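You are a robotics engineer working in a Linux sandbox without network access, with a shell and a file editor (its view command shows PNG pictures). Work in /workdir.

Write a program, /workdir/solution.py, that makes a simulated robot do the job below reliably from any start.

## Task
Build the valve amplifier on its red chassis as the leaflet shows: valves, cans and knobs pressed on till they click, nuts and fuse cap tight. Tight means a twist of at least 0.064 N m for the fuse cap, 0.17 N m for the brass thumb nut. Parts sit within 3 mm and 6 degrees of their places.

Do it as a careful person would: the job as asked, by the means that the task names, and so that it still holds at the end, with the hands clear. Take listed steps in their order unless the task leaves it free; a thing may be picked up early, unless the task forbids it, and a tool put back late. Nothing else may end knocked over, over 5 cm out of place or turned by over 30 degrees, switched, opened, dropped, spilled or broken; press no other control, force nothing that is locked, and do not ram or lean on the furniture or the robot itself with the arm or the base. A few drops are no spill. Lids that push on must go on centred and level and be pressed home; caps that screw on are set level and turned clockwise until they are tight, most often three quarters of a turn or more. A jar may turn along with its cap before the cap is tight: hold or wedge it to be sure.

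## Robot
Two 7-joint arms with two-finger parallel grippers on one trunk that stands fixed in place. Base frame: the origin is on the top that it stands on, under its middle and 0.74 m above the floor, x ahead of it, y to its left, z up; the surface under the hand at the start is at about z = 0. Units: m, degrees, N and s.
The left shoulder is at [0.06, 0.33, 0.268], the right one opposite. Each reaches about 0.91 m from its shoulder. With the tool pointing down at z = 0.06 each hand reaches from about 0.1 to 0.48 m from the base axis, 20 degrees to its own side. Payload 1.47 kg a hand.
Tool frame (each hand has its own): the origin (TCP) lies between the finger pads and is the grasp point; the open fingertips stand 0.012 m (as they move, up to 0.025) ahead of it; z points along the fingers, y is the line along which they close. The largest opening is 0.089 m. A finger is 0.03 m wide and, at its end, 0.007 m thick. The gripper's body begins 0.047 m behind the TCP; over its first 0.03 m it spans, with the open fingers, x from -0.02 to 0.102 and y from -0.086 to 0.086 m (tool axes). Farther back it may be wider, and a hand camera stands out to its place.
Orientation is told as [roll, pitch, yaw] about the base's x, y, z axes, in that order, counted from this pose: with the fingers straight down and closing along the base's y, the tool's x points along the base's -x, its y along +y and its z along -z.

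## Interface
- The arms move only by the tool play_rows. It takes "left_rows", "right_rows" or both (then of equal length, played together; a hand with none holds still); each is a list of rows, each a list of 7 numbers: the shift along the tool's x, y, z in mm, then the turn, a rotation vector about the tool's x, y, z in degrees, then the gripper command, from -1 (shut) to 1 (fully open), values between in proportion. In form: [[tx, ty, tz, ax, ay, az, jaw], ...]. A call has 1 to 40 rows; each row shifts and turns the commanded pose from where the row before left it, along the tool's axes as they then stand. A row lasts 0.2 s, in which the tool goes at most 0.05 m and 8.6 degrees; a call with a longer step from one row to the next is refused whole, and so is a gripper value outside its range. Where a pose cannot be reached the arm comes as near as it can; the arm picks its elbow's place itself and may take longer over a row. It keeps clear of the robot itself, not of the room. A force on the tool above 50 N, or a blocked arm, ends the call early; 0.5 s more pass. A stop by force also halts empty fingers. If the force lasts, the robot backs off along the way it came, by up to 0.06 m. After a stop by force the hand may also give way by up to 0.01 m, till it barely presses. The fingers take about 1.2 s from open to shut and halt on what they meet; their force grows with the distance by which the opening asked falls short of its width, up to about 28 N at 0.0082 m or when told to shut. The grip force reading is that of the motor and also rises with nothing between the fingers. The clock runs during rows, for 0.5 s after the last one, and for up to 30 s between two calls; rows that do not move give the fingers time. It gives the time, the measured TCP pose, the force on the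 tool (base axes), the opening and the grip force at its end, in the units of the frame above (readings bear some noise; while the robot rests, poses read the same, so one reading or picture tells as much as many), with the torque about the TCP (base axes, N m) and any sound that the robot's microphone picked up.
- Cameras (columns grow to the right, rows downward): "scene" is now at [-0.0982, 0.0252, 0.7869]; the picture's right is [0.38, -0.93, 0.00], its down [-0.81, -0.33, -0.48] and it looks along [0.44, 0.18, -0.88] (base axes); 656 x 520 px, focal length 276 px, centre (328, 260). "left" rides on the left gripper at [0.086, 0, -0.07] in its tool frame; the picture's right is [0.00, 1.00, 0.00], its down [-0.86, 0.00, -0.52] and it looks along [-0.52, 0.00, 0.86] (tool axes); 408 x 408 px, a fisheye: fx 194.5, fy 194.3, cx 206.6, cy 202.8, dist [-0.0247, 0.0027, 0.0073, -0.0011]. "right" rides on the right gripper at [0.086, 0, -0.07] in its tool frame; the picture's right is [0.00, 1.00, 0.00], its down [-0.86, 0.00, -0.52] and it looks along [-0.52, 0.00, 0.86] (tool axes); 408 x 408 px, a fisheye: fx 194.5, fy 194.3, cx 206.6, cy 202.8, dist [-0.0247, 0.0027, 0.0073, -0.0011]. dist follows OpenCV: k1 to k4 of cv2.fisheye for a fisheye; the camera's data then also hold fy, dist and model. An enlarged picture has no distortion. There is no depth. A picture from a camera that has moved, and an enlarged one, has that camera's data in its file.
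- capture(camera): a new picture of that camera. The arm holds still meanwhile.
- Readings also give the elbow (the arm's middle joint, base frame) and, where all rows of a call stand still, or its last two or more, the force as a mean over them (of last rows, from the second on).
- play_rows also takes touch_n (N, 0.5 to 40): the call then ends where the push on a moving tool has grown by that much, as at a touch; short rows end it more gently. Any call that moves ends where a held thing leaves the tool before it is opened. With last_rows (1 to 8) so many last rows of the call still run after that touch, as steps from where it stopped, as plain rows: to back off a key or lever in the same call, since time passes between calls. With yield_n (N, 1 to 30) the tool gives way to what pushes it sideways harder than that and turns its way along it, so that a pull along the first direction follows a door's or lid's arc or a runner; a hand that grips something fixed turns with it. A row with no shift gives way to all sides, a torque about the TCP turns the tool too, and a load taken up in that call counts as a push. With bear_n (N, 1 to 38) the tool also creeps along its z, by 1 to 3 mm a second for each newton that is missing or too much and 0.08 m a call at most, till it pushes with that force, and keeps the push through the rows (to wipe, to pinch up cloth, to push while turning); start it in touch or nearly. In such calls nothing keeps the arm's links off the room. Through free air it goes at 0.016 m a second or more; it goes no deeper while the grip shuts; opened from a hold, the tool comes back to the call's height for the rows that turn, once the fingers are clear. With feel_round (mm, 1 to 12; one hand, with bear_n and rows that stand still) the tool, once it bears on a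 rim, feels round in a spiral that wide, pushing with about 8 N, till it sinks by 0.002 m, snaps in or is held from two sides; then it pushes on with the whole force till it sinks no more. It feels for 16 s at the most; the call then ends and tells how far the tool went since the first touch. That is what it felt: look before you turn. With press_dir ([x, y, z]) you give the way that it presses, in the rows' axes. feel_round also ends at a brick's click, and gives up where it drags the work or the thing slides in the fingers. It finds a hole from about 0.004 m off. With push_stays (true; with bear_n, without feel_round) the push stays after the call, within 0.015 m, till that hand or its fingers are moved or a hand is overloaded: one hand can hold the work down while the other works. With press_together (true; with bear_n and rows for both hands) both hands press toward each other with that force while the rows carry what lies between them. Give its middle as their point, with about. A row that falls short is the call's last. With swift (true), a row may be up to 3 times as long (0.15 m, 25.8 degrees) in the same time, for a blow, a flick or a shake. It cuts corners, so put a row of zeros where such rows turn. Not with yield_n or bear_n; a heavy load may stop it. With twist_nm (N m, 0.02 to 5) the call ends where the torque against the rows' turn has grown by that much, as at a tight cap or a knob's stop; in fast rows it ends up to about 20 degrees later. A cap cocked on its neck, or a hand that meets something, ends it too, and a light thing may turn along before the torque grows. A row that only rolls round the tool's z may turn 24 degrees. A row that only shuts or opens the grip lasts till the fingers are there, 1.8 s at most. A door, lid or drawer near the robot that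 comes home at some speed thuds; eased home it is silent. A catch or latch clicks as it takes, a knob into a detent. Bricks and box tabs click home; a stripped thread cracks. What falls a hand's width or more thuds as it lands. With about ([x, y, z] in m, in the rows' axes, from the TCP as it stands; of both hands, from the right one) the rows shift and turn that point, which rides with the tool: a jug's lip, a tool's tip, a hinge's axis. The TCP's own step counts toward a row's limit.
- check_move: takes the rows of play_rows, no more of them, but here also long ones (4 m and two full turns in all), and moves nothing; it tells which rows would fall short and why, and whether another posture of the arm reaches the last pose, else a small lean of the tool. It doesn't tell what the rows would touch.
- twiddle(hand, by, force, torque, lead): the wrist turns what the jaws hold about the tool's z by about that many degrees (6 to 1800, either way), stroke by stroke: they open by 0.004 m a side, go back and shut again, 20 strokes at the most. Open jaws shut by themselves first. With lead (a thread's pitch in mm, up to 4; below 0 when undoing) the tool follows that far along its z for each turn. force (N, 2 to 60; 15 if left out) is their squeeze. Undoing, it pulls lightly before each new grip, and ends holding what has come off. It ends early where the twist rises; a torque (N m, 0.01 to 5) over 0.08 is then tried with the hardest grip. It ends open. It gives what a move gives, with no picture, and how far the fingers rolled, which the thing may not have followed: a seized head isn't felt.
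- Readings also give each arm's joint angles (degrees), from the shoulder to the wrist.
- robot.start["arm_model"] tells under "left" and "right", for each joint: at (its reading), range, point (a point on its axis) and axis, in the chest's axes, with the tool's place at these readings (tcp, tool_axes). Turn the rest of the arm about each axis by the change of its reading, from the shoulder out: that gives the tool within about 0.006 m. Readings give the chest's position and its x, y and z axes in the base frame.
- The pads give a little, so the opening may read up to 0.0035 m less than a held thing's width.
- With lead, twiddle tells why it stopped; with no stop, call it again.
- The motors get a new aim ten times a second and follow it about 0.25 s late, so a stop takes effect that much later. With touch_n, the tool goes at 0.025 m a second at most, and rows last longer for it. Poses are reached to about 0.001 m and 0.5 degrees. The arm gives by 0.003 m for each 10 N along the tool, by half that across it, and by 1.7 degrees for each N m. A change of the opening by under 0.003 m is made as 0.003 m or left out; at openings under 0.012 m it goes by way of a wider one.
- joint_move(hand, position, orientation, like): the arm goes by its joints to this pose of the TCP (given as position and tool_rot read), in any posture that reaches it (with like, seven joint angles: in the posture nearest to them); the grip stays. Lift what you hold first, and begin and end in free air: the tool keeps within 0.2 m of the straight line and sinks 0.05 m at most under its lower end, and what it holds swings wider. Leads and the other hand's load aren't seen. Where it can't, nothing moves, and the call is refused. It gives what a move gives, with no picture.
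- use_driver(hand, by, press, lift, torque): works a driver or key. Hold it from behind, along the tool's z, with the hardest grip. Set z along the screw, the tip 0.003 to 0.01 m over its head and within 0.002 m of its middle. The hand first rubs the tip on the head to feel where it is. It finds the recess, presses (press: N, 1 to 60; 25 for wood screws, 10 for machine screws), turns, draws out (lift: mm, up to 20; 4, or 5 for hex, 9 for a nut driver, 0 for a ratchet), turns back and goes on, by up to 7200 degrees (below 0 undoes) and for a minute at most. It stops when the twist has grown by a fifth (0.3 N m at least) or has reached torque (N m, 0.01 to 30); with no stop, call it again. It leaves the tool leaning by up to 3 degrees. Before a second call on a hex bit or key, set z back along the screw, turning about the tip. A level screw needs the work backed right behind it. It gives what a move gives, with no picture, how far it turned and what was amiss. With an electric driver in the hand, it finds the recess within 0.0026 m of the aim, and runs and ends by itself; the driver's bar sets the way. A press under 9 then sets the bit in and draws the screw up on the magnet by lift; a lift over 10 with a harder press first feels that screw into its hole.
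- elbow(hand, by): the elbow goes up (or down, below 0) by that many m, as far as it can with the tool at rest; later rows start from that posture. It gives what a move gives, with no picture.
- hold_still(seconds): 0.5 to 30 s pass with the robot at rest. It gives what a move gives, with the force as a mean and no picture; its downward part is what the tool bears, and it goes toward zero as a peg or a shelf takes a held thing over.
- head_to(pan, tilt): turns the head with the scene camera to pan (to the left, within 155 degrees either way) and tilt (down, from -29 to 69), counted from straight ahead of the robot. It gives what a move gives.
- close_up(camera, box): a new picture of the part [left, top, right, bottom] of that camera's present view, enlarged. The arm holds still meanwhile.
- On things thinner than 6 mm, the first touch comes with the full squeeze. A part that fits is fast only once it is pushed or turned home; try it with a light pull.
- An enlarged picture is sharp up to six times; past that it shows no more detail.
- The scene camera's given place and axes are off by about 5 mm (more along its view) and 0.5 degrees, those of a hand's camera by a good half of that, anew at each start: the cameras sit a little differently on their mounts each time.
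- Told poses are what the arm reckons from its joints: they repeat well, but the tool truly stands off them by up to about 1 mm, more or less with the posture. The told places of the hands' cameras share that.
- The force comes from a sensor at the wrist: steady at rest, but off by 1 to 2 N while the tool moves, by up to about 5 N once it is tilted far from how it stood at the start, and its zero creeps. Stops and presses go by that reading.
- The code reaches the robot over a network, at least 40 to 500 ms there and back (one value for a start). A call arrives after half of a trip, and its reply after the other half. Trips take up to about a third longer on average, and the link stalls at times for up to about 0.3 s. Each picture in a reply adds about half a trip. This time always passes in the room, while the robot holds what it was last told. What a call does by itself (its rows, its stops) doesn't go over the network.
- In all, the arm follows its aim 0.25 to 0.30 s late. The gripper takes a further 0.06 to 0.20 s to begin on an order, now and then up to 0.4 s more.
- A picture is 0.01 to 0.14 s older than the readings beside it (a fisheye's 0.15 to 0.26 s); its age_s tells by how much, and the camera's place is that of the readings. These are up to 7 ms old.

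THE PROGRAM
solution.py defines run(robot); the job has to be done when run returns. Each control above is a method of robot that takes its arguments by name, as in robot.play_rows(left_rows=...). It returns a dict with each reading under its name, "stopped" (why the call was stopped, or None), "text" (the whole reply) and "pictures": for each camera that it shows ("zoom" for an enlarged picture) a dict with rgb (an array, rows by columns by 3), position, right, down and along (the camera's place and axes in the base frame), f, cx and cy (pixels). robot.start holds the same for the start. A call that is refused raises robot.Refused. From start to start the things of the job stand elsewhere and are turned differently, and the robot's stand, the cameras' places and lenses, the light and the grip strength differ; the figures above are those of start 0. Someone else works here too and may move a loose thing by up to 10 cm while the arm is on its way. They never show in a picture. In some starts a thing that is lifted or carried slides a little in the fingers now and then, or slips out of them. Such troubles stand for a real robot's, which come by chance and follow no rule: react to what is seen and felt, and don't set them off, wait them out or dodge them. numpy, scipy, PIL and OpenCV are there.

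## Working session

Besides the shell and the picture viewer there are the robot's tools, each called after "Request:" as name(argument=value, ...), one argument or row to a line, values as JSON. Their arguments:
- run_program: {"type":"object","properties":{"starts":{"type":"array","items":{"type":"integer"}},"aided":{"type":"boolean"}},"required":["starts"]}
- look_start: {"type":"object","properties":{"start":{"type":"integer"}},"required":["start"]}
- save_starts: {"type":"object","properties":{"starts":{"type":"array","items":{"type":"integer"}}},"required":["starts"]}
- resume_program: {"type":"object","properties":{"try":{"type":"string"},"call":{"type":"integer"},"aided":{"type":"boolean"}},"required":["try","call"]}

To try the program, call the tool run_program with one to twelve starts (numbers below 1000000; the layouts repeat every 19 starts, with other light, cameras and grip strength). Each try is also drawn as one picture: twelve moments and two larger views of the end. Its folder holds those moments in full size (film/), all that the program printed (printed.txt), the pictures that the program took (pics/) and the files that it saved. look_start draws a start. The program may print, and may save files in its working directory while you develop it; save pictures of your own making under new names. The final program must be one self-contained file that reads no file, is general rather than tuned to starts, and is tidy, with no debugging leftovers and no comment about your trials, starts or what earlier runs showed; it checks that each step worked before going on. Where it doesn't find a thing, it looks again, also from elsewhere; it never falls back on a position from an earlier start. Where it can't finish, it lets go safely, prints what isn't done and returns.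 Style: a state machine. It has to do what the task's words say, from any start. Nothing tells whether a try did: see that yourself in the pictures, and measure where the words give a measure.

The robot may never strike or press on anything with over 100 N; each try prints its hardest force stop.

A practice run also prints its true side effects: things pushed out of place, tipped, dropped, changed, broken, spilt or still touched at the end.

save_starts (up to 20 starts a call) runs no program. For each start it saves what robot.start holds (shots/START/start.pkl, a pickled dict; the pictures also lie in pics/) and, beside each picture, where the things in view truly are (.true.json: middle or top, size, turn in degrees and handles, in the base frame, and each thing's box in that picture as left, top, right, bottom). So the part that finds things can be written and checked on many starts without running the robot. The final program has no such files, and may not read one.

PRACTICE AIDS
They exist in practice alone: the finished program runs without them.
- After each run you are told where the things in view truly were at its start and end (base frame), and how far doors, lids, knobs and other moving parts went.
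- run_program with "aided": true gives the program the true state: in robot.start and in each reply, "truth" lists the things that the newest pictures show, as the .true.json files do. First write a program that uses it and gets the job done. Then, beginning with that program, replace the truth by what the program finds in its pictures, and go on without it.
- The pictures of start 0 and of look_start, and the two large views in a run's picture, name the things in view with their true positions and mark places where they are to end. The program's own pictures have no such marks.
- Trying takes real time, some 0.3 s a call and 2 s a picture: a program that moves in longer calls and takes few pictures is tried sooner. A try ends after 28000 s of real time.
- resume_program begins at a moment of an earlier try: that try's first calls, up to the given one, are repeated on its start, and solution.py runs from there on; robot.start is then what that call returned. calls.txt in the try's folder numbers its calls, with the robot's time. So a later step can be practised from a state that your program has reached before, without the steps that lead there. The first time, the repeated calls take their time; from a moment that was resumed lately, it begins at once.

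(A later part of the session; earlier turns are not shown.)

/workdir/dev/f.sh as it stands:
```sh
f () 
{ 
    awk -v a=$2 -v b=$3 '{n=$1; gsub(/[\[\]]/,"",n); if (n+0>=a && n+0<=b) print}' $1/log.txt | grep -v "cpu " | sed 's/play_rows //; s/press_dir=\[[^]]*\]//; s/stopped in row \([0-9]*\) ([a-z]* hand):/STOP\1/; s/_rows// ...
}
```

Request:
run_program(
  starts=[100,105,111,114],
  aided=true,
)

```text
start 100: the program ran to its end; ended at 549 s after 363 calls; force stops 0; side effects: none; picture: runs/026_start100/film.png
truly, at the start (base frame, m): amplifier chassis middle [0.275, 0.225, 0.077], turned -90.0 degrees; fuse middle [0.23, 0.01, 0.025], turned -90.0 degrees; valve guard middle [0.375, -0.07, 0.02], turned -90.0 degrees; small valve middle [0.318, 0.461, 0.019], turned -171.0 degrees; screening can middle [0.284, 0.377, 0.014], turned -90.0 degrees; power valve middle [0.305, 0.01, 0.053], turned -90.0 degrees; small valve middle [0.399, 0.41, 0.02], turned -167.0 degrees; screening can middle [0.323, 0.581, 0.023], turned 68.0 degrees; power valve middle [0.305, -0.07, 0.053], turned -90.0 degrees; rectifier valve middle [0.293, -0.122, 0.024], turned 21.0 degrees; cream knob middle [0.221, 0.503, 0.019], turned -80.0 degrees; cream knob middle [0.179, 0.6, 0.014], turned -36.0 degrees; cream knob middle [0.234, 0.396, 0.019], turned 85.0 degrees; fuse cap middle [0.253, -0.073, 0.021], turned -85.0 degrees; brass thumb nut middle [0.255, -0.199, 0.016], turned -16.0 degrees; brass thumb nut middle [0.079, -0.127, 0.007], turned 168.0 degrees
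truly, at the end (base frame, m): amplifier chassis middle [0.275, 0.225, 0.077], turned -90.0 degrees; fuse middle [0.216, 0.135, 0.061], turned 80.0 degrees; valve guard middle [0.27, 0.224, 0.138], turned -90.0 degrees; small valve middle [0.318, 0.461, 0.019], turned -171.0 degrees; screening can middle [0.284, 0.377, 0.014], turned -90.0 degrees; power valve middle [0.305, 0.01, 0.053], turned -90.0 degrees; small valve middle [0.399, 0.41, 0.02], turned -167.0 degrees; screening can middle [0.323, 0.581, 0.023], turned 68.0 degrees; power valve middle [0.305, -0.07, 0.053], turned -90.0 degrees; rectifier valve middle [0.293, -0.123, 0.024], turned -34.0 degrees; cream knob middle [0.221, 0.503, 0.019], turned -80.0 degrees; cream knob middle [0.179, 0.6, 0.014], turned -36.0 degrees; cream knob middle [0.234, 0.396, 0.019], turned 85.0 degrees; fuse cap middle [0.216, 0.135, 0.066], turned 115.0 degrees; brass thumb nut middle [0.255, -0.199, 0.016], turned -16.0 degrees; brass thumb nut middle [0.079, -0.127, 0.007], turned 168.0 degrees
fuse cap: the part is not screwed home
fuse cap: the part is not screwed home
fuse cap: the part is not screwed home
fuse cap: the part is not screwed home
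fuse cap: the part is not screwed home
the part is not screwed home
dev stop
end t=549 calls=363 real=578 cpu=50  Xtighten@278 Xtighten@295 Xtighten@312 Xtighten@329 Xtighten@346 Xtighten@363

start 105: the program ran to its end; ended at 834 s after 583 calls; force stops 0; side effects: none; picture: runs/026_start105/film.png
truly, at the start (base frame, m): amplifier chassis middle [0.29, 0.231, 0.077], turned -147.0 degrees; fuse middle [0.23, 0.01, 0.025], turned -90.0 degrees; valve guard middle [0.375, -0.07, 0.02], turned -90.0 degrees; small valve middle [0.338, 0.464, 0.02], turned 93.0 degrees; screening can middle [0.337, 0.552, 0.023], turned 47.0 degrees; power valve middle [0.305, 0.01, 0.053], turned -90.0 degrees; small valve middle [0.296, 0.461, 0.019], turned 30.0 degrees; screening can middle [0.363, 0.41, 0.023], turned -174.0 degrees; power valve middle [0.284, -0.094, 0.024], turned 51.0 degrees; rectifier valve middle [0.144, -0.038, 0.015], turned -62.0 degrees; cream knob middle [0.147, 0.535, 0.01], turned 135.0 degrees; cream knob middle [0.386, 0.466, 0.019], turned 139.0 degrees; cream knob middle [0.205, 0.571, 0.019], turned -149.0 degrees; fuse cap middle [0.347, -0.247, 0.011], turned 97.0 degrees; brass thumb nut middle [0.22, -0.2, 0.016], turned -179.0 degrees; brass thumb nut middle [0.28, -0.211, 0.011], turned -112.0 degrees
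truly, at the end (base frame, m): amplifier chassis middle [0.289, 0.232, 0.077], turned -147.0 degrees; fuse middle [0.182, 0.231, 0.061], turned -164.0 degrees; valve guard middle [0.287, 0.236, 0.138], turned 33.0 degrees; small valve middle [0.338, 0.467, 0.02], turned 91.0 degrees; screening can middle [0.337, 0.552, 0.023], turned 47.0 degrees; power valve middle [0.305, 0.01, 0.053], turned -90.0 degrees; small valve middle [0.296, 0.461, 0.019], turned 30.0 degrees; screening can middle [0.363, 0.41, 0.023], turned -174.0 degrees; power valve middle [0.284, -0.094, 0.024], turned 51.0 degrees; rectifier valve middle [0.144, -0.038, 0.015], turned -62.0 degrees; cream knob middle [0.341, 0.334, 0.058], turned 142.0 degrees; cream knob middle [0.296, 0.304, 0.058], turned -125.0 degrees; cream knob middle [0.25, 0.274, 0.058], turned -9.0 degrees; fuse cap middle [0.182, 0.231, 0.066], turned -43.0 degrees; brass thumb nut middle [0.22, -0.2, 0.016], turned -179.0 degrees; brass thumb nut middle [0.28, -0.211, 0.011], turned -112.0 degrees
gain knob t=762 !out of reach@537
The amplifier is built.
end t=834 calls=583 real=841 cpu=57

start 111: the program ran to its end; ended at 608 s after 400 calls; force stops 0; side effects: none; picture: runs/026_start111/film.png
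truly, at the start (base frame, m): amplifier chassis middle [0.284, 0.204, 0.077], turned 176.0 degrees; fuse middle [0.23, 0.01, 0.025], turned -90.0 degrees; valve guard middle [0.375, -0.07, 0.02], turned -90.0 degrees; small valve middle [0.273, 0.563, 0.02], turned 10.0 degrees; screening can middle [0.251, 0.438, 0.023], turned 2.0 degrees; power valve middle [0.305, 0.01, 0.053], turned -90.0 degrees; small valve middle [0.145, 0.563, 0.011], turned -5.0 degrees; screening can middle [0.381, 0.478, 0.023], turned -84.0 degrees; power valve middle [0.302, 0.058, 0.024], turned 175.0 degrees; rectifier valve middle [0.334, -0.117, 0.024], turned 23.0 degrees; cream knob middle [0.352, 0.401, 0.019], turned 30.0 degrees; cream knob middle [0.141, 0.5, 0.01], turned 151.0 degrees; cream knob middle [0.309, 0.55, 0.019], turned -105.0 degrees; fuse cap middle [0.259, -0.106, 0.021], turned -69.0 degrees; brass thumb nut middle [0.304, -0.215, 0.011], turned -9.0 degrees; brass thumb nut middle [0.176, -0.17, 0.011], turned 98.0 degrees
truly, at the end (base frame, m): amplifier chassis middle [0.284, 0.204, 0.077], turned 176.0 degrees; valve guard middle [0.283, 0.209, 0.138], turned 176.0 degrees; small valve middle [0.273, 0.563, 0.02], turned 10.0 degrees; screening can middle [0.251, 0.438, 0.023], turned 2.0 degrees; power valve middle [0.305, 0.01, 0.053], turned -90.0 degrees; small valve middle [0.145, 0.563, 0.011], turned -5.0 degrees; screening can middle [0.381, 0.478, 0.023], turned -84.0 degrees; power valve middle [0.302, 0.055, 0.025], turned -104.0 degrees; rectifier valve middle [0.325, -0.121, 0.024], turned 14.0 degrees; cream knob middle [0.332, 0.258, 0.057], turned -126.0 degrees; cream knob middle [0.387, 0.254, 0.058], turned 89.0 degrees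; cream knob middle [0.278, 0.262, 0.058], turned 162.0 degrees; fuse cap middle [0.198, 0.269, 0.066], turned 117.0 degrees; brass thumb nut middle [0.304, -0.215, 0.011], turned -9.0 degrees; brass thumb nut middle [0.176, -0.17, 0.011], turned 98.0 degrees; blue patch lead middle [0.468, 0.593, 0.011]
fuse: the part did not go home
fuse t=174 Xfit@89
fuse cap: the part has slid in the fingers
fuse cap: the part is not screwed home
fuse cap: the part is not screwed home
fuse cap t=482 Xpass_over@118 Xtighten@291 Xtighten@308
The amplifier is built.
end t=608 calls=400 real=653 cpu=63

start 114: the program ran to its end; ended at 701 s after 444 calls; force stops 0; side effects: none; picture: runs/026_start114/film.png
truly, at the start (base frame, m): amplifier chassis middle [0.291, 0.206, 0.077], turned -159.0 degrees; fuse middle [0.23, 0.01, 0.025], turned -90.0 degrees; valve guard middle [0.375, -0.07, 0.02], turned -90.0 degrees; small valve middle [0.444, 0.349, 0.011], turned 147.0 degrees; screening can middle [0.346, 0.51, 0.023], turned 131.0 degrees; power valve middle [0.305, 0.01, 0.053], turned -90.0 degrees; small valve middle [0.336, 0.412, 0.019], turned -166.0 degrees; screening can middle [0.181, 0.501, 0.021], turned 79.0 degrees; power valve middle [0.305, -0.07, 0.053], turned -90.0 degrees; rectifier valve middle [0.306, -0.185, 0.024], turned -13.0 degrees; cream knob middle [0.262, 0.649, 0.01], turned -92.0 degrees; cream knob middle [0.213, 0.371, 0.011], turned 170.0 degrees; cream knob middle [0.415, 0.51, 0.019], turned 90.0 degrees; fuse cap middle [0.255, -0.06, 0.021], turned 71.0 degrees; brass thumb nut middle [0.181, -0.152, 0.009], turned -4.0 degrees; brass thumb nut middle [0.198, -0.094, 0.016], turned 178.0 degrees
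truly, at the end (base frame, m): amplifier chassis middle [0.291, 0.206, 0.077], turned -159.0 degrees; fuse middle [0.186, 0.23, 0.061], turned 114.0 degrees; valve guard middle [0.29, 0.21, 0.138], turned -159.0 degrees; small valve middle [0.444, 0.349, 0.011], turned 147.0 degrees; screening can middle [0.346, 0.51, 0.023], turned 131.0 degrees; power valve middle [0.305, 0.01, 0.053], turned -90.0 degrees; small valve middle [0.339, 0.413, 0.02], turned 14.0 degrees; screening can middle [0.181, 0.501, 0.021], turned 79.0 degrees; power valve middle [0.305, -0.07, 0.053], turned -90.0 degrees; rectifier valve middle [0.307, -0.182, 0.023], turned 69.0 degrees; cream knob middle [0.365, 0.295, 0.057], turned 112.0 degrees; cream knob middle [0.313, 0.275, 0.058], turned -129.0 degrees; cream knob middle [0.262, 0.256, 0.057], turned 10.0 degrees; fuse cap middle [0.186, 0.23, 0.066], turned -87.0 degrees; brass thumb nut middle [0.181, -0.152, 0.009], turned -4.0 degrees; brass thumb nut middle [0.198, -0.094, 0.016], turned 178.0 degrees
fuse cap: the fingers did not close on the part as they should
fuse cap t=518 Xpick@102 search
tone knob t=662 put_down
The amplifier is built.
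end t=701 calls=444 real=754 cpu=67
```

```bash
cd /workdir/runs; . ../dev/f.sh; f 026_start100 108 142 250; echo ...; f 026_start100 262 296 250
```

```text
108 173.6 check_move left=14  every row is in reach
109 176.6 left=10 swift=True  L [310.6,99.6,319.7] [45.0,0.1,180.0] F[-0.5,-1.4,-0.1] T[0.12,-0.04,0.02] w47.6/0.0 q[12,-44,4,150,50,69,-2]
110 176.6 close_up camera=right 
   [110] HOLD phi90[-27,3]x12  err[ 0.1 -0.6 -1.1] tilt 45/45 -> phi91[-27,3]x12  err[ 0.1 -0.4 -1.2] tilt 46/45
111 178.3 left=2  L [310.4,65.9,284.1] [46.0,-0.2,179.9] F[-0.4,-1.2,-0.3] T[0.08,-0.04,0.02] w47.6/0.3 q[14,-40,10,153,58,62,-5]
112 180.5 left=7 touch_n=4  L [310.0,51.5,269.5] [46.0,-0.2,179.9] F[-0.3,-1.2,-0.2] T[0.1,-0.02,0.0] w47.6/0.1 q[15,-38,12,154,61,58,-6]
113 182.2 left=1  L [310.1,51.5,269.9] [46.1,-0.2,179.9] F[-0.6,-2.2,0.4] T[0.09,0.0,0.15] w22.8/27.7 q[15,-38,12,154,61,58,-6]
114 183.6 right=1  R [309.9,8.7,255.1] [0.3,44.9,-90.2] F[0.0,0.0,-0.1] T[0.0,0.01,0.01] w33.2/0.1 q[99,-48,-57,155,-19,22,-33]
115 184.8 right=2  R [309.2,-33.9,297.8] [0.1,45.1,-90.2] F[0.0,0.2,-0.4] T[0.02,0.0,0.01] w33.2/0.1 q[90,-59,-50,154,-18,36,-33]
   [115]  L phi-0[4,41]x0
   [115] == DECIDE fuse cap
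   [115] == FIT fuse cap
116 187.4 right=8 swift=True  R [399.5,-453.2,280.8] [-0.1,-0.2,160.0] F[-0.2,-0.1,0.1] T[0.01,-0.03,0.02] w33.2/0.0 q[37,-35,-45,129,-24,78,22]
117 187.4 check_move left=10  every row is in reach
118 190.5 left=10 swift=True  L [229.1,325.2,228.2] [-0.1,-0.2,40.1] F[-0.3,-0.3,-0.3] T[0.03,-0.06,0.0] w22.8/28.4 q[21,-71,-13,163,-12,88,-123]
119 190.5 close_up camera=left 
   [119] CHASSIS 274.6 224.0 -90.28 ([0.275, 0.225, 0.077], -90.0) 
120 190.5 check_move left=10  every row is in reach
121 193.5 left=7 swift=True  L [215.5,133.7,143.3] [-0.4,0.1,-0.1] F[-0.2,-0.3,0.0] T[0.02,-0.04,0.01] w22.8/27.6 q[50,-41,1,166,1,54,-130]
122 193.5 close_up camera=left 
   [122] HOLD phi-0[4,41]x0  err[-0.6  0.5 -0.8] tilt 0/1 -> phi2[3,41]x-0  err[-0.4  0.5 -0.5] tilt 1/1
123 196.0 left=6 touch_n=4  L [217.1,133.9,125.3] [0.3,1.5,-0.1] F[-0.4,-0.2,-0.1] T[0.03,-0.06,0.0] w22.8/27.9 q[50,-36,0,166,2,51,-131]
124 199.5 left=14 bear_n=3   L [217.5,133.9,107.1] [0.3,1.5,-0.1] F[-0.2,0.2,-0.3] T[-0.02,-0.04,0.01] w22.8/28.5 q[50,-33,0,168,2,46,-131]
125 204.4 left=3 bear_n=5  feel_round=3  L [216.1,135.2,97.3] [0.0,2.0,-0.2] F[-0.2,0.1,0.4] T[-0.02,-0.08,0.0] w22.8/28.1 q[50,-32,0,169,2,44,-132] the left tool went since the first touch: [-0.0013, 0.0013, -0.0057] STOP3 it sank and bears again, o
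126 205.8 left=1  L [216.1,135.2,97.2] [0.0,2.0,-0.2] F[-0.3,-0.1,-0.1] T[0.02,-0.05,0.0] w33.2/0.1 q[50,-32,0,169,2,44,-132]
127 206.9 left=2  L [216.3,135.0,147.5] [-0.1,1.9,-0.2] F[0.0,-0.3,0.0] T[0.05,-0.02,0.0] w33.2/0.0 q[50,-40,0,164,2,56,-131]
   [127] == TIGHTEN fuse cap
128 206.9 check_move left=7  every row is in reach
129 209.5 left=7 swift=True  L [244.6,299.1,228.7] [0.2,-0.1,19.6] F[-0.5,-0.3,-0.2] T[0.05,-0.07,0.0] w33.2/0.0 q[30,-66,-14,161,-13,84,-135]
130 209.5 close_up camera=left 
   [130] CHASSIS 274.6 223.9 -90.26 ([0.275, 0.225, 0.077], -90.0) 
131 209.5 check_move left=18  every row is in reach
132 213.8 left=7 swift=True  L [216.8,133.8,127.3] [0.1,0.4,25.2] F[-0.5,-0.3,-0.1] T[0.04,-0.09,0.0] w33.2/0.0 q[44,-38,7,167,6,51,-108]
133 216.3 left=9 touch_n=4  L [216.9,134.3,101.1] [0.1,-0.1,25.2] F[-0.6,0.0,0.0] T[0.01,-0.09,0.01] w33.2/0.1 q[45,-34,8,170,6,44,-108]
134 217.9 left=1  L [216.1,135.1,100.7] [0.2,-0.1,25.2] F[-1.8,2.4,0.7] T[0.06,-0.05,0.0] w22.8/27.5 q[45,-34,8,170,6,44,-108]
135 219.7 left=5 bear_n=4  twist_nm=0.14  L [216.0,134.9,100.6] [0.2,-0.3,-15.0] F[-2.8,3.5,4.2] T[0.28,-0.06,0.02] w22.8/28.2 q[52,-34,-1,170,-1,44,-143]
136 221.5 left=1  L [215.9,134.9,100.6] [0.3,-0.3,-15.1] F[-0.4,-0.1,-0.2] T[0.0,-0.07,0.01] w32.8/0.0 q[52,-34,-1,170,-1,44,-143]
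137 223.3 left=5 swift=True  L [216.3,134.8,99.4] [0.1,-0.2,24.9] F[-0.5,-0.1,-0.4] T[0.02,-0.08,0.0] w32.8/0.1 q[45,-34,7,170,6,44,-108]
138 224.3 left=1  L [216.5,134.4,101.7] [0.0,-0.2,25.0] F[-0.4,-0.2,-0.1] T[0.03,-0.08,0.0] w32.8/0.1 q[46,-34,7,170,5,44,-108]
139 225.8 left=1  L [216.2,135.1,101.3] [0.2,0.3,25.0] F[-1.7,2.3,0.2] T[0.05,-0.04,-0.01] w22.8/28.0 q[46,-34,7,170,6,44,-108]
140 227.6 left=5 bear_n=4  twist_nm=0.14  L [216.2,134.8,101.1] [0.3,0.2,-15.0] F[-2.5,3.9,3.5] T[0.11,-0.02,0.0] w22.8/27.5 q[53,-34,-2,170,-2,44,-142]
141 229.2 left=1  L [216.1,134.8,101.1] [0.2,0.2,-15.0] F[-0.4,-0.1,-0.2] T[0.01,-0.07,0.0] w32.8/0.1 q[53,-34,-2,170,-2,44,-142]
142 231.2 left=6 swift=True  L [216.2,134.7,99.7] [0.1,0.1,25.1] F[-0.3,-0.3,-0.2] T[0.04,-0.05,0.0] w32.8/0.1 q[46,-34,6,170,5,44,-107]
...
262 416.2 left=6 swift=True  L [216.3,135.4,99.1] [0.1,-0.1,25.1] F[-0.2,0.0,-0.5] T[0.0,-0.04,0.01] w32.3/0.2 q[54,-34,-4,170,-3,44,-102]
263 417.2 left=1  L [216.2,134.6,101.9] [0.1,-0.1,25.0] F[-0.4,-0.2,-0.3] T[0.03,-0.07,0.01] w32.3/0.0 q[54,-34,-4,170,-3,44,-102]
264 418.7 left=1  L [215.9,135.1,101.8] [0.2,-0.1,24.9] F[-1.6,2.0,0.2] T[0.08,-0.09,0.0] w22.8/27.2 q[54,-34,-4,170,-3,44,-102]
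265 420.5 left=5 bear_n=4  twist_nm=0.14  L [215.9,135.0,101.7] [0.0,0.0,-14.8] F[-2.9,3.0,5.2] T[0.12,-0.03,0.13] w22.8/27.8 q[62,-35,-12,170,-10,45,-136]
266 422.3 left=1  L [215.8,135.0,101.7] [-0.1,0.0,-14.9] F[-0.5,-0.2,-0.4] T[0.03,-0.08,0.01] w33.6/0.0 q[62,-35,-12,170,-10,45,-136]
267 424.1 left=5 swift=True  L [216.5,134.8,100.0] [-0.1,-0.1,24.8] F[-0.7,-0.3,-0.2] T[0.05,-0.11,0.01] w33.6/0.1 q[54,-34,-4,170,-3,44,-102]
268 425.0 left=1  L [216.3,134.9,101.2] [-0.2,-0.1,24.7] F[-0.4,-0.2,-0.2] T[0.03,-0.07,0.01] w33.6/0.1 q[54,-34,-4,170,-3,44,-102]
269 426.6 left=1  L [216.0,135.2,101.0] [-0.1,-0.1,25.3] F[-1.0,0.9,0.1] T[0.03,-0.06,0.1] w22.8/28.0 q[54,-34,-4,170,-3,44,-101]
270 427.8 left=5 bear_n=4  twist_nm=0.14  L [216.1,135.2,101.6] [-0.1,0.0,20.2] F[-1.4,0.4,1.2] T[0.03,-0.07,-0.07] w22.8/27.8 q[55,-34,-5,170,-4,44,-106] STOP3 the torque grew by the amount asked
271 429.2 left=1  L [216.0,135.3,101.5] [-0.1,0.0,20.2] F[-0.5,-0.2,-0.1] T[0.03,-0.07,0.01] w32.8/0.1 q[55,-34,-5,170,-4,44,-106]
272 430.1 left=1 swift=True  L [216.0,135.2,101.5] [-0.1,0.0,25.0] F[-0.4,-0.2,-0.2] T[0.03,-0.07,0.01] w32.8/0.1 q[54,-34,-4,170,-3,44,-102]
273 431.1 left=1  L [216.1,135.2,101.5] [-0.1,0.0,25.0] F[-0.7,0.1,-0.2] T[-0.01,-0.11,0.01] w32.8/0.0 q[54,-34,-4,170,-3,44,-102]
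274 432.7 left=1  L [216.1,135.3,101.6] [-0.1,0.0,25.1] F[-0.7,0.1,-0.1] T[0.01,-0.1,0.11] w22.8/27.3 q[54,-34,-4,170,-3,44,-102]
275 434.2 left=10 bear_n=4  twist_nm=0.14  L [216.1,135.3,101.6] [-0.1,0.1,19.8] F[-0.5,0.1,0.2] T[0.02,-0.04,-0.07] w22.8/27.7 q[55,-34,-5,170,-4,44,-106] STOP3 the torque grew by the amount asked
276 434.2 close_up camera=left 
   [276] HOLD phi0[8,44]x0  err[0.1 0.2 3.1] tilt 0/0 -> phi-1[11,49]x0  err[-0.2  0.1 -0.9] tilt 1/0
277 436.0 left=1  L [216.1,135.3,101.5] [-0.1,0.1,19.8] F[-0.3,-0.3,-0.4] T[0.04,-0.05,0.01] w33.6/0.1 q[55,-34,-5,170,-4,44,-106]
278 437.2 left=2  L [216.2,135.3,142.6] [-0.3,0.0,19.8] F[-0.6,-0.2,-0.1] T[0.02,-0.09,0.01] w33.6/0.0 q[56,-41,-5,166,-4,54,-106]
   [278] SETBACK the part is not screwed home
   [278] == RECOVER fuse cap
279 438.6 left=3  L [216.2,134.8,202.0] [-0.2,0.0,19.7] F[-0.5,-0.5,-0.6] T[0.07,-0.09,0.01] w33.6/0.1 q[56,-46,-4,158,-3,67,-106]
   [279] == CHOOSE fuse cap
   [279] == TIGHTEN fuse cap
280 438.6 check_move left=4  every row is in reach
281 440.7 left=4 swift=True  L [244.1,299.3,228.8] [-0.3,0.1,19.8] F[-0.5,-0.4,-0.5] T[0.07,-0.09,0.01] w33.6/0.0 q[40,-69,-21,160,-19,87,-127]
282 440.7 close_up camera=left 
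   [282] CHASSIS 274.6 224.0 -90.28 ([0.275, 0.225, 0.077], -90.0) 
283 440.7 check_move left=18  every row is in reach
284 444.9 left=7 swift=True  L [215.9,134.9,125.2] [0.6,0.0,25.0] F[-0.7,-0.1,-0.3] T[0.01,-0.11,0.02] w33.6/0.2 q[55,-38,-4,167,-3,51,-101]
285 447.3 left=8 touch_n=4  L [216.9,134.0,101.1] [0.1,0.0,25.0] F[-0.5,-0.3,-0.2] T[0.05,-0.09,0.01] w33.6/0.0 q[55,-34,-4,170,-3,44,-102]
286 448.9 left=1  L [216.3,135.1,100.9] [0.2,0.0,24.9] F[-1.5,2.3,0.9] T[0.11,-0.07,-0.04] w22.8/27.9 q[54,-34,-4,170,-3,44,-102]
287 449.9 left=5 bear_n=4  twist_nm=0.14  L [216.0,135.2,101.6] [-0.1,0.1,24.2] F[-1.2,0.4,1.1] T[0.02,-0.07,-0.07] w22.8/28.1 q[55,-34,-4,170,-3,44,-102] STOP2 the torque grew by the amount asked
288 451.3 left=1  L [216.0,135.3,100.4] [-0.1,0.2,24.2] F[-0.2,-0.3,-0.1] T[0.05,-0.04,0.01] w33.6/0.1 q[55,-34,-4,170,-3,44,-102]
289 452.3 left=1 swift=True  L [216.0,135.2,100.5] [-0.1,0.2,24.7] F[-0.2,-0.3,-0.1] T[0.04,-0.04,0.01] w33.6/0.0 q[55,-34,-4,170,-3,44,-102]
290 453.3 left=1  L [216.1,135.5,101.5] [-0.1,0.2,25.2] F[-0.6,-0.3,-0.1] T[0.04,-0.09,0.01] w33.6/0.0 q[54,-34,-4,170,-3,44,-102]
291 454.6 left=1  L [216.2,135.3,101.6] [-0.1,0.2,25.3] F[-0.2,-1.3,-0.1] T[0.03,-0.05,0.09] w22.8/28.4 q[54,-34,-4,170,-3,44,-101]
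292 456.2 left=10 bear_n=4  twist_nm=0.14  L [216.3,135.3,101.8] [0.1,0.3,17.9] F[0.0,-0.5,0.1] T[0.06,-0.06,-0.09] w22.8/28.2 q[56,-34,-6,170,-4,44,-108] STOP5 the torque grew by the amount asked
293 456.2 close_up camera=left 
   [293] HOLD phi0[8,44]x0  err[0.1 0.3 3.3] tilt 0/0 -> phi0[12,49]x0  err[ 0.1  0.3 -1.1] tilt 0/0
294 458.1 left=1  L [216.3,135.2,101.7] [0.1,0.2,17.9] F[-0.4,-0.2,-0.2] T[0.03,-0.07,0.01] w32.3/0.1 q[56,-34,-6,170,-4,44,-108]
295 459.2 left=2  L [215.8,135.5,141.7] [0.0,0.2,17.9] F[-0.5,-0.2,-0.5] T[0.03,-0.08,0.01] w32.3/0.0 q[56,-40,-5,166,-4,54,-108]
   [295] SETBACK the part is not screwed home
   [295] == RECOVER fuse cap
296 460.6 left=3  L [216.0,135.3,201.6] [0.1,0.2,17.9] F[-0.8,-0.2,-0.2] T[0.03,-0.13,0.01] w32.3/0.1 q[56,-46,-4,158,-3,67,-108]
   [296] == CHOOSE fuse cap
   [296] == TIGHTEN fuse cap
```

```bash
cd /workdir/runs; . ../dev/f.sh; for r in 100 105 111 114; do echo == $r; grep "twist_nm" 026_start$r/log.txt | sed 's/.*twist_nm=[0-9.]* *//; s/ w[0-9./]* q\[[^]]*\]//; s/stopped in row \([0-9]*\).*/STOP\1/; s/\[\([-0-9.]*\),\([-0-9.]*\),\([-0-9.]*\)\] F/\3 F/' | awk '{print $1,$2,$3,$4,$5,$6}' | awk 'NR<=31' | sed 's/ F\[[^]]*\]//; s/T\[[^,]*,[^,]*,/T[/; s/^\(.\) \[[^,]*,[^,]*,/\1 z/' | tr '\n' ';'; echo; done
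```

```text
== 100
L z100.6] -15.0 T[0.02] ;L z101.1] -15.0 T[0.0] ;L z101.4] -14.8 T[0.01] ;L z101.3] -15.2 T[0.01] ;L z102.2] -14.9 T[0.01] ;L z102.0] -15.1 T[0.02] ;L z101.6] -15.0 T[-0.01] ;L z101.5] -15.0 T[0.02] ;L z101.2] -14.8 T[0.02] ;L z101.1] -15.4 T[0.02] ;L z102.0] -14.8 T[0.01] ;L z101.0] -15.1 T[0.01] ;L z101.4] -14.8 T[0.01] ;L z100.9] -14.9 T[0.02] ;L z100.9] -15.0 T[0.0] ;L z101.9] -15.0 T[0.01] ;L z102.1] -14.9 T[0.02] ;L z100.8] -15.0 T[0.01] ;L z101.7] -14.6 T[0.02] ;L z101.4] -15.0 T[-0.01] ;L z101.9] -15.1 T[0.02] ;L z101.4] -15.0 T[0.02] ;L z101.0] -15.0 T[0.02] ;L z101.4] -15.2 T[0.02] ;L z101.0] -14.8 T[0.01] ;L z100.9] -15.3 T[0.01] ;L z101.7] -14.8 T[0.13] ;L z101.6] 20.2 T[-0.07] STOP3;L z101.6] 19.8 T[-0.07] STOP3;L z101.6] 24.2 T[-0.07] STOP2;L z101.8] 17.9 T[-0.09] STOP5;
== 105
L z89.1] -119.8 T[-0.04] ;L z88.9] -119.5 T[-0.03] ;L z89.1] -120.0 T[-0.08] ;L z89.7] -119.6 T[0.05] ;L z89.3] -120.1 T[-0.05] ;L z89.0] -119.6 T[-0.09] ;L z89.0] -119.5 T[0.01] ;L z89.2] -120.0 T[0.0] ;L z89.5] -120.3 T[-0.04] ;L z88.8] -119.9 T[0.02] ;L z88.8] -120.5 T[-0.07] ;L z89.4] -119.8 T[-0.04] ;L z88.5] -120.0 T[-0.01] ;L z89.7] -120.2 T[-0.07] ;L z88.9] -120.0 T[-0.06] ;L z89.0] -119.8 T[-0.13] ;L z89.0] -120.2 T[-0.04] ;L z88.7] -119.9 T[-0.04] ;L z89.1] -119.7 T[-0.08] ;L z88.5] -120.0 T[-0.12] ;L z89.0] -120.0 T[-0.01] ;L z88.9] -120.4 T[-0.04] ;L z88.7] -120.2 T[-0.08] ;L z88.2] -119.9 T[-0.08] ;L z89.1] -120.4 T[-0.04] ;L z87.9] -119.8 T[0.01] ;L z88.9] -119.7 T[-0.08] ;L z88.9] -119.5 T[-0.08] ;L z88.9] -119.9 T[-0.05] ;L z88.6] -120.4 T[-0.03] ;L z88.3] -120.0 T[-0.05] ;
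== 111
R z101.7] -110.3 T[0.0] ;R z101.4] -110.2 T[0.0] ;R z101.4] -110.0 T[0.0] ;R z100.6] -109.9 T[-0.01] ;R z100.7] -109.8 T[-0.01] ;R z100.8] -110.5 T[0.0] ;R z101.6] -110.0 T[0.0] ;R z101.6] -109.8 T[-0.02] ;R z101.6] -110.1 T[0.0] ;R z101.1] -110.0 T[-0.02] ;R z100.8] -110.0 T[0.0] ;R z101.2] -109.8 T[-0.02] ;R z101.1] -109.9 T[-0.04] ;R z101.9] -110.2 T[-0.03] ;R z101.8] -110.1 T[-0.02] ;R z101.2] -110.2 T[0.0] ;R z102.5] -110.0 T[-0.02] ;R z100.8] -110.0 T[-0.01] ;R z101.1] -110.1 T[-0.01] ;R z100.7] -110.4 T[-0.04] ;R z101.6] -109.8 T[-0.01] ;R z100.5] -109.9 T[-0.01] ;R z101.5] -110.1 T[-0.01] ;R z101.2] -109.9 T[-0.01] ;R z101.7] -109.9 T[-0.01] ;R z102.2] -110.2 T[0.0] ;R z101.2] -97.5 T[-0.11] STOP4;R z101.4] -72.1 T[-0.13] STOP3;R z101.6] -72.9 T[-0.07] STOP2;R z101.9] -77.3 T[-0.06] STOP4;R z102.3] -70.4 T[-0.1] STOP2;
== 114
R z101.5] 104.9 T[-0.01] ;R z101.5] 104.8 T[0.0] ;R z101.6] 105.2 T[0.0] ;R z101.8] 105.2 T[0.0] ;R z101.2] 104.7 T[0.0] ;R z101.1] 104.8 T[0.0] ;R z100.9] 105.0 T[0.0] ;R z101.7] 104.9 T[-0.01] ;R z101.7] 105.2 T[0.0] ;R z101.2] 104.6 T[0.0] ;R z101.2] 104.9 T[0.0] ;R z101.4] 104.8 T[0.0] ;R z101.7] 105.1 T[-0.01] ;R z101.4] 105.1 T[-0.02] ;R z101.5] 105.3 T[0.0] ;R z101.7] 104.9 T[-0.01] ;R z101.9] 104.9 T[-0.01] ;R z101.8] 104.8 T[-0.01] ;R z101.3] 105.1 T[0.0] ;R z101.8] 105.3 T[-0.01] ;R z101.8] 105.1 T[-0.01] ;R z101.9] 104.9 T[-0.01] ;R z101.5] 104.9 T[-0.01] ;R z101.8] 104.9 T[0.0] ;R z101.9] 105.1 T[-0.01] ;R z101.2] 104.9 T[0.0] ;R z101.4] 104.8 T[-0.02] ;R z101.3] 105.1 T[-0.01] ;R z101.3] 105.1 T[0.0] ;R z102.1] 105.0 T[-0.01] ;R z101.5] 105.2 T[-0.02] ;
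```

```bash
cd /workdir/runs; . ../dev/f.sh; n=$(grep "== TIGHTEN" 026_start105/log.txt | head -1 | tr -d '[]' | awk '{print $1}'); f 026_start105 $n $((n+16)) 260; grep "twist_nm" 026_start105/log.txt | wc -l;  grep "twist_nm" 026_start105/log.txt | tail -5 | cut -c1-220; f 026_start105 533 538 330
```

```text
124 217.9 left=2  L [187.5,243.7,144.3] [-0.3,-43.6,-111.0] F[0.2,-0.2,-0.6] T[-0.03,0.05,-0.05] w33.2/0.0 q[-13,-49,-8,175,27,84,42]
   [124] == TIGHTEN fuse cap
125 217.9 check_move left=7  every row is in reach
126 220.4 left=7 swift=True  L [236.5,268.6,229.7] [-0.1,-0.4,-111.2] F[-0.1,-0.2,-0.3] T[0.03,-0.02,-0.01] w33.2/0.0 q[-9,-68,19,160,18,86,66]
127 220.4 close_up camera=left 
   [127] CHASSIS 289.9 231.5 -146.79 ([0.289, 0.232, 0.077], -147.0) 
128 223.4 left=9 swift=True  L [375.7,649.6,280.3] [0.1,0.1,-134.8] F[-0.3,0.1,-0.3] T[-0.02,-0.05,-0.01] w33.2/0.1 q[-23,-6,-21,114,-2,71,2]
129 224.7 joint_move hand=left position=[0.38, 0.65, 0.28] orientation=[0.1, 0.1, -134.8] like=[0.0, -6.0, -44.3, 114.5, -2.2, 71.0, 1.6]  L [375.9,650.0,281.0] [0.1,0.2,-134.8] F[-0.1,0.0,-0.2] T[0.01,0.0,0.0] w33.2/0.1 q[-4,-7,-39,114,-5,71,4]
130 224.7 check_move left=20  every row is in reach
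131 229.3 left=12 swift=True  L [187.7,250.7,114.5] [-0.1,-60.2,-105.1] F[0.0,0.0,-0.5] T[-0.03,0.02,-0.02] w33.2/0.1 q[-4,-25,-34,173,26,77,28]
132 231.7 left=9 touch_n=4  L [189.8,252.6,89.1] [-0.1,-60.1,-104.6] F[-0.1,-0.1,-0.4] T[-0.03,0.02,-0.01] w33.2/0.0 q[0,-16,-35,172,30,72,21]
133 233.2 left=1  L [188.1,252.4,89.0] [-0.3,-60.1,-104.7] F[-3.6,1.8,0.3] T[-0.02,0.02,-0.15] w22.8/27.6 q[0,-16,-35,172,30,72,22]
134 234.3 left=2 bear_n=4  twist_nm=0.14  L [193.3,250.0,89.1] [-0.1,-60.2,-119.8] F[-2.1,0.4,3.7] T[-0.07,0.18,-0.04] w22.8/28.2 q[8,-7,-30,164,31,76,16]
135 235.8 left=1  L [193.3,250.0,89.1] [-0.2,-60.2,-119.8] F[0.1,0.3,-0.5] T[-0.05,0.04,-0.01] w32.8/0.2 q[8,-7,-30,164,31,76,16]
136 236.9 left=2 swift=True  L [189.3,252.4,87.5] [0.6,-60.0,-105.3] F[0.0,-0.2,-0.7] T[-0.05,0.02,-0.03] w32.8/0.0 q[0,-16,-35,172,31,72,21]
137 237.8 left=1  L [187.9,251.8,89.1] [-0.8,-59.8,-104.2] F[0.1,0.1,-0.6] T[-0.06,0.03,-0.02] w32.8/0.1 q[-1,-16,-34,172,30,72,22]
138 239.3 left=1  L [187.8,251.8,89.0] [-0.8,-59.8,-104.3] F[-0.3,0.5,-0.6] T[-0.06,0.07,-0.08] w22.8/28.1 q[0,-16,-34,172,30,72,22]
139 240.4 left=2 bear_n=4  twist_nm=0.14  L [193.1,249.3,88.9] [-1.1,-60.2,-119.5] F[-0.9,0.6,6.9] T[-0.12,0.2,-0.03] w22.8/28.3 q[8,-6,-30,164,31,76,16]
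140 241.9 left=1  L [193.1,249.2,88.8] [-1.0,-60.2,-119.6] F[0.3,0.2,-0.5] T[-0.05,0.06,-0.03] w33.2/0.1 q[8,-6,-30,164,31,76,16]
75
484 664.4 play_rows left_rows=2 bear_n=4 press_dir=[0.86, 0.0, 0.5] twist_nm=0.14  L [193.3,250.3,88.7] [0.0,-60.1,-120.2] F[-2.4,0.4,4.1] T[0.01,0.06,-0.09] w22.8/27.6 q[1,-6,-23,164,32,77,15]
489 670.7 play_rows left_rows=2 bear_n=4 press_dir=[0.86, 0.01, 0.5] twist_nm=0.14  L [193.0,249.2,89.5] [-0.7,-60.1,-119.4] F[-1.4,-0.2,4.6] T[0.03,0.09,-0.06] w22.4/27.6 q[1,-6,-23,164,32,77,16]
494 677.0 play_rows left_rows=2 bear_n=4 press_dir=[0.86, -0.0, 0.5] twist_nm=0.14  L [193.3,249.9,88.7] [0.1,-60.3,-120.4] F[-2.7,1.5,7.9] T[-0.12,0.14,-0.02] w22.8/27.6 q[1,-6,-23,164,32,77,15]
499 683.3 play_rows left_rows=2 bear_n=4 press_dir=[0.87, 0.01, 0.5] twist_nm=0.14  L [193.2,250.3,88.9] [-0.5,-60.3,-119.5] F[-0.4,-0.1,0.0] T[-0.01,0.05,0.02] w22.8/28.1 q[1,-6,-23,164,32,77,16] stopped in row 2 (left 
504 689.2 play_rows left_rows=5 bear_n=4 press_dir=[0.87, -0.0, 0.5] twist_nm=0.14  L [188.2,251.7,88.8] [0.3,-59.9,-106.0] F[0.3,-1.3,-0.6] T[-0.09,0.06,-0.08] w22.8/28.1 q[-6,-15,-28,172,32,73,20] stopped in row 2 (lef
533 732.7 check_move right=8  every row is in reach
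534 735.4 right=5 swift=True  R [342.1,332.7,113.3] [0.0,0.8,-60.2] F[0.5,0.9,0.9] T[-0.13,0.05,-0.01] w22.8/28.2 q[71,73,-24,21,24,87,-57]
535 735.4 close_up camera=right 
   [535] HOLD phi0[-2,36]x0  err[-0.2  0.3  1.8] tilt 0/1 -> phi0[-0,37]x0  err[-0.2  0.3  0.7] tilt 0/1
536 737.6 right=5 touch_n=4  R [342.0,332.9,99.0] [0.2,0.2,-59.7] F[0.6,0.4,1.0] T[-0.06,0.07,-0.02] w22.8/28.0 q[67,69,0,30,0,81,-53]
537 756.1 right=3 bear_n=32  feel_round=3  R [341.8,334.6,83.4] [-0.1,0.2,-59.9] F[-3.0,-7.5,10.3] T[-0.33,0.13,-0.01] w22.8/27.7 q[67,73,0,25,0,82,-53] right hand out of reach, approached as far as the arm can: row 3 (row 3: the arm is stretched; short by 0.0 m and 0.0 degrees) the right tool went since the first touch: [0.0002
538 758.8 right=10 bear_n=38   R [339.3,338.0,70.5] [0.1,0.5,-60.8] F[-10.7,-16.3,37.6] T[-0.72,0.34,-0.03] w22.8/28.2 q[67,74,0,26,0,80,-52] heard: snap
```

```bash
cd /workdir/runs; . ../dev/f.sh; f 026_start111 72 99 230; f 026_start111 108 119 200
```

```text
72 101.2 check_move right=14  every row is in reach
73 104.9 right=14 swift=True  R [283.3,41.0,149.4] [-0.1,-0.1,115.3] F[-0.1,-0.1,0.2] T[0.01,-0.01,-0.01] w48.3/0.0 q[32,-1,27,132,1,49,123]
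74 104.9 close_up camera=right 
   [74] INSPECT fuse [228.9   8.7  25. ] -> [227.7   9.4  25. ] [0.0, 0.0, 1.0] s1.15 err[-2.3 -0.6  0. ] tilt 0/0
   [74] == PICK fuse
75 104.9 check_move left=22 right=22  every row is in reach
76 110.1 left=17 right=17 swift=True  L [216.2,14.3,81.6] [0.0,-30.2,-20.1] F[0.6,-0.9,-0.4] T[0.09,0.04,0.06] w22.1/0.0 q[11,-28,71,168,0,7,-118] R [398.7,-452.2,281.0] [-0.2,0.1,160.2] F[0.0,-0.1,-0.2] T[0.02,0.0,0.0] w48.3/0.1 
77 112.7 left=10 touch_n=4  L [215.8,13.2,54.0] [0.0,-30.2,-20.0] F[0.4,-0.9,-0.1] T[0.09,0.04,0.06] w22.1/0.0 q[-4,-27,86,167,-3,0,-113]
78 114.1 left=1  L [216.0,13.3,54.0] [0.4,-29.8,-20.2] F[0.7,-0.1,-0.3] T[0.09,0.01,0.06] w6.4/27.1 q[-4,-27,86,167,-3,1,-113]
79 115.1 left=2  L [216.0,13.7,104.4] [0.1,-29.7,-19.7] F[0.3,-0.7,-0.3] T[0.07,0.02,0.05] w6.4/26.8 q[20,-31,62,167,5,14,-123]
   [79]  L phi-30[-0,47]x4
   [79] == DECIDE fuse
   [79] == FIT fuse
80 115.1 check_move left=21  every row is in reach
81 120.3 left=21 swift=True  L [380.5,236.5,228.4] [0.1,-0.2,-60.0] F[0.0,0.1,0.2] T[-0.01,0.0,0.0] w6.4/27.2 q[-63,-64,57,138,49,91,91]
82 120.3 close_up camera=left 
   [82] CHASSIS 283.0 203.5 175.94 ([0.284, 0.204, 0.077], 176.0) 
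83 120.3 check_move left=9  every row is in reach
84 122.5 left=6 swift=True  L [206.3,275.4,122.7] [-0.3,-29.9,-139.7] F[0.4,0.7,0.2] T[-0.08,0.01,-0.01] w6.4/27.4 q[-43,-47,39,166,36,88,7]
85 122.5 close_up camera=left 
   [85] HOLD phi-30[-0,47]x4  err[ 0.8  1.5 -0.3] tilt 0/1 -> phi-30[-1,46]x4  err[1.  1.8 0.3] tilt 0/1
86 124.4 left=6 touch_n=4  L [206.5,275.0,106.7] [0.2,-29.9,-139.9] F[0.4,0.9,0.2] T[-0.11,0.01,0.0] w6.4/27.3 q[-43,-44,41,167,38,84,6]
87 127.2 left=11 bear_n=3   L [207.0,274.9,104.2] [0.3,-30.1,-139.9] F[0.0,0.3,3.5] T[-0.11,0.09,-0.02] w6.4/27.4 q[-43,-43,42,167,38,83,6]
88 144.0 left=3 bear_n=3  feel_round=3  L [204.6,274.7,103.8] [0.7,-29.7,-140.2] F[0.2,-0.3,3.6] T[-0.15,0.07,-0.01] w6.4/27.4 q[-40,-43,38,168,37,82,7] the left tool went since the first touch: [-0.0023, -0.0002, -0.0001]
89 144.0 close_up camera=left 
   [89] HOLD phi-30[-1,46]x4  err[1.7 1.8 0.4] tilt 1/2 -> phi-30[-1,46]x4  err[1.7 1.8 0.5] tilt 1/2
   [89] SETBACK the part did not go home
   [89] == RECOVER fuse
90 145.4 left=3  L [204.0,274.7,163.3] [0.5,-29.6,-140.1] F[0.4,0.6,-0.5] T[-0.1,0.06,-0.03] w6.4/26.8 q[-39,-51,31,162,31,95,10]
91 145.4 close_up camera=left 
   [91] HOLD phi-30[-1,46]x4  err[2.1 1.9 0.9] tilt 0/2 -> phi-30[-1,46]x4  err[2.  1.8 0.7] tilt 0/2
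   [91] == DECIDE fuse
   [91] == FIT fuse
92 145.4 check_move left=3  every row is in reach
93 147.9 left=3 swift=True  L [269.9,255.1,228.4] [-0.4,-0.2,-140.2] F[0.0,0.0,-0.2] T[0.01,0.0,0.0] w6.4/27.2 q[-34,-70,37,155,34,91,20]
94 147.9 close_up camera=left 
   [94] CHASSIS 283.1 203.7 175.98 ([0.284, 0.204, 0.077], 176.0) 
95 147.9 check_move left=6  every row is in reach
96 150.2 left=3 swift=True  L [207.4,276.3,122.0] [0.4,-29.8,-140.3] F[0.5,0.6,0.1] T[-0.07,0.03,-0.01] w6.4/27.0 q[-42,-46,38,166,36,87,7]
97 150.2 close_up camera=left 
   [97] HOLD phi-30[-1,46]x4  err[1.3 1.4 0.4] tilt 0/2 -> phi-30[-1,46]x4  err[1.3 1.5 0.5] tilt 0/2
98 152.2 left=6 touch_n=4  L [206.4,274.7,107.4] [-0.2,-29.8,-140.0] F[0.4,0.9,0.3] T[-0.1,0.02,0.0] w6.4/27.0 q[-41,-43,40,167,37,83,7]
99 155.0 left=11 bear_n=3   L [207.0,275.0,103.9] [-0.2,-29.9,-140.0] F[-0.2,0.5,3.6] T[-0.1,0.08,-0.02] w6.4/27.2 q[-42,-42,40,167,37,82,7]
108 183.9 close_up camera=right 
   [108] INSPECT fuse cap [ 257.8 -106.9   19.9] -> [ 258.9 -111.3   20.5] [-0.98, -0.21, 0.01] s1.67 err[-1.1 -0.3  0.5] tilt 90/88
   [108] == PICK fuse cap
109 183.9 check_move right=18  every row is in reach
110 189.2 right=13 swift=True  R [273.4,-108.4,67.8] [0.0,-0.5,-168.0] F[0.0,-0.1,0.2] T[0.01,-0.01,-0.01] w39.7/0.1 q[40,-13,6,161,3,32,32]
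111 191.8 right=10 touch_n=4  R [273.8,-107.9,39.9] [0.0,-0.1,-167.9] F[-0.1,0.0,0.1] T[0.01,-0.02,0.0] w39.7/0.0 q[40,-7,7,162,2,25,32]
112 193.2 right=1  R [273.8,-107.9,39.8] [0.0,-0.1,-168.0] F[-0.2,0.0,0.2] T[0.01,-0.03,0.0] w21.1/28.0 q[40,-7,7,162,2,25,32]
113 194.2 right=2  R [274.1,-108.5,90.2] [-0.1,-0.1,-167.9] F[-0.4,0.0,0.0] T[0.0,-0.06,0.0] w21.1/27.8 q[40,-17,6,160,3,37,32]
   [113]  R phi-90[-30,-0]x-15
   [113] == DECIDE fuse cap
   [113] == PASS_OVER fuse cap
114 194.2 check_move right=12  every row is in reach
115 196.7 right=9 swift=True  R [323.0,-79.5,248.9] [44.8,-44.7,90.1] F[0.2,-0.6,-1.1] T[0.13,0.12,-0.07] w21.1/28.2 q[24,4,-9,121,43,100,75]
116 196.7 check_move left=15  every row is in reach
117 199.6 left=11 swift=True  L [302.4,7.1,323.3] [29.7,-4.5,-127.8] F[0.8,-0.8,-0.3] T[0.05,0.09,0.0] w46.7/0.0 q[-28,-78,47,139,69,84,57]
118 199.6 close_up camera=right 
   [118] HOLD phi-90[-30,-0]x-15  err[0.5 1.  0.8] tilt 45/44 -> phi-88[-27,4]x-12  err[ 0.6 -1.2 -1.2] tilt 44/44
   [118] SETBACK the part has slid in the fingers
   [118] == RECOVER fuse cap
119 201.0 left=3  L [274.5,35.4,393.4] [29.8,-4.5,-127.9] F[0.3,-0.8,-0.1] T[0.03,0.05,0.01] w46.7/0.0 q[-27,-76,36,133,59,92,59]
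```

```bash
cd /workdir/runs; . ../dev/f.sh; f 026_start114 94 128 210 | grep -v check_move; grep -n "== PUT_DOWN" 026_start114/log.txt
```

```text
94 158.9 right=9 left=9 swift=True  L [378.7,648.7,279.0] [0.2,-0.4,-135.2] F[-0.3,-0.4,-0.1] T[0.06,-0.04,-0.01] w16.1/0.1 q[-24,-5,-20,114,-2,71,1] R [268.9,5.6,145.1] [0.2,0.0,160.1] F[0.4,-0.2,0.0] T[0.04,0
95 158.9 close_up camera=right 
97 163.0 right=13 swift=True  R [239.6,-66.6,143.9] [0.3,-0.1,20.2] F[0.3,0.3,0.1] T[-0.04,0.04,-0.02] w48.3/0.1 q[50,-23,5,154,3,48,-147]
98 163.0 close_up camera=right 
   [98] INSPECT fuse cap [254.4 -59.9  20.1] -> [254.5 -57.5  20.5] [-0.94, -0.33, 0.0] s1.69 err[0.5 0.5 0.5] tilt 90/90
   [98] == PICK fuse cap
100 168.4 left=16 right=16 swift=True  L [240.3,-62.4,68.5] [-0.1,45.0,-160.9] F[-0.7,-0.5,-1.9] T[0.13,-0.24,0.02] w38.8/0.1 q[31,32,58,126,-71,81,152] R [396.8,-452.9,281.4] [0.1,-0.2,159.9] F[0.2,0.1,0.0] T[
101 171.5 left=11 touch_n=4  L [239.7,-62.7,38.0] [-0.2,45.0,-160.9] F[-0.5,-0.1,-1.8] T[0.1,-0.23,-0.01] w38.8/0.1 q[34,38,55,126,-75,81,155]
102 173.0 left=1  L [239.5,-63.0,38.2] [-0.2,44.7,-160.9] F[-0.6,-0.2,-1.7] T[0.1,-0.23,0.01] w0.0/22.3 q[33,38,56,126,-75,81,155]
   [102] SETBACK the fingers did not close on the part as they should
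   [102] == RECOVER fuse cap
103 174.4 left=1  L [239.5,-63.0,38.2] [-0.2,44.7,-160.9] F[-0.6,-0.2,-1.8] T[0.11,-0.23,0.01] w8.0/0.0 q[33,38,56,126,-75,81,155]
104 175.7 left=3  L [239.7,-62.3,98.5] [-0.1,44.6,-160.9] F[-0.5,-0.3,-1.8] T[0.12,-0.23,0.01] w8.0/0.1 q[27,28,63,127,-68,81,148]
   [104] == CHOOSE fuse cap
   [104] == INSPECT fuse cap
106 180.1 right=15 left=15 swift=True  L [377.6,647.6,280.6] [-0.1,0.2,-135.2] F[-0.2,0.0,-0.3] T[0.01,-0.03,-0.01] w8.0/0.1 q[-22,-6,-22,114,-2,71,2] R [249.3,8.6,143.0] [0.1,0.4,179.8] F[0.2,0.0,0.0] T[0.0,0.
107 180.1 close_up camera=right 
109 183.9 right=12 swift=True  R [238.3,-62.8,145.8] [0.0,0.0,19.9] F[0.1,0.1,0.0] T[0.0,0.01,-0.01] w48.3/0.0 q[41,-23,16,154,8,49,-150]
110 183.9 close_up camera=right 
   [110] INSPECT fuse cap [254.5 -57.5  20.5] -> None
   [110] == CHOOSE fuse cap
   [110] == SEARCH fuse cap
112 186.3 right=3 swift=True  R [286.5,-154.1,176.7] [0.1,0.3,0.1] F[0.0,0.1,0.2] T[-0.01,0.0,-0.01] w48.3/0.1 q[31,-34,6,156,5,58,-146]
113 186.3 close_up camera=right 
115 188.9 right=6 swift=True  R [324.5,-46.9,176.9] [0.3,-0.3,-80.1] F[-0.1,0.0,0.2] T[0.0,-0.01,-0.01] w48.3/0.1 q[16,-14,30,139,8,54,-59]
116 188.9 close_up camera=right 
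   [116] SURVEY [('thumb nut', [198, -94, 15], 1.95), ('thumb nut', [181, -153, 8], 1.78), ('screening can', [346, 509, 22], 1.68), ('knob', [262, 650, 10], 1.7), ('knob', [213, 370, 13], 1.69), ('knob', [415, 
   [116] == CHOOSE fuse cap
   [116] == INSPECT fuse cap
118 191.9 right=3 swift=True  R [276.1,-111.0,144.1] [-0.1,0.0,-100.2] F[0.1,0.1,0.1] T[0.0,0.01,-0.01] w48.3/0.1 q[17,-29,28,156,17,51,-48]
119 191.9 close_up camera=right 
121 194.8 right=7 swift=True  R [248.8,-186.6,144.6] [0.4,0.1,0.0] F[0.1,0.0,0.0] T[0.01,0.01,-0.01] w48.3/0.0 q[36,-45,1,168,2,57,-144]
122 194.8 close_up camera=right 
   [122] INSPECT fuse cap [ 226.9 -105.5   20.1] -> [ 227.  -105.2   20.5] [-0.63, -0.78, 0.0] s1.75 err[-0.   0.8  0.5] tilt 90/90
   [122] == PICK fuse cap
124 199.2 right=10 swift=True  R [240.9,-88.3,68.0] [0.2,-0.6,-129.0] F[0.0,-0.2,0.2] T[0.03,-0.01,-0.01] w38.5/0.1 q[12,-18,45,161,23,35,-14]
125 202.1 right=11 touch_n=4  R [241.8,-87.4,35.6] [-0.3,-0.4,-129.0] F[0.2,0.2,0.2] T[-0.02,0.03,-0.01] w38.5/0.0 q[8,-9,49,162,17,25,-10]
126 203.6 right=1  R [241.7,-87.5,35.7] [0.0,0.1,-129.0] F[0.1,-0.1,0.2] T[0.0,0.0,-0.01] w22.0/27.8 q[8,-10,49,162,17,25,-10]
127 204.7 right=2  R [241.4,-87.4,86.2] [-0.1,0.1,-128.9] F[0.1,0.2,0.1] T[-0.02,-0.01,-0.01] w22.0/28.2 q[14,-23,43,160,24,39,-16]
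   [127]  R phi-90[-38,-8]x-23
   [127] == DECIDE fuse cap
   [127] == PASS_OVER fuse cap
494:   [385] == PUT_DOWN tone knob
```

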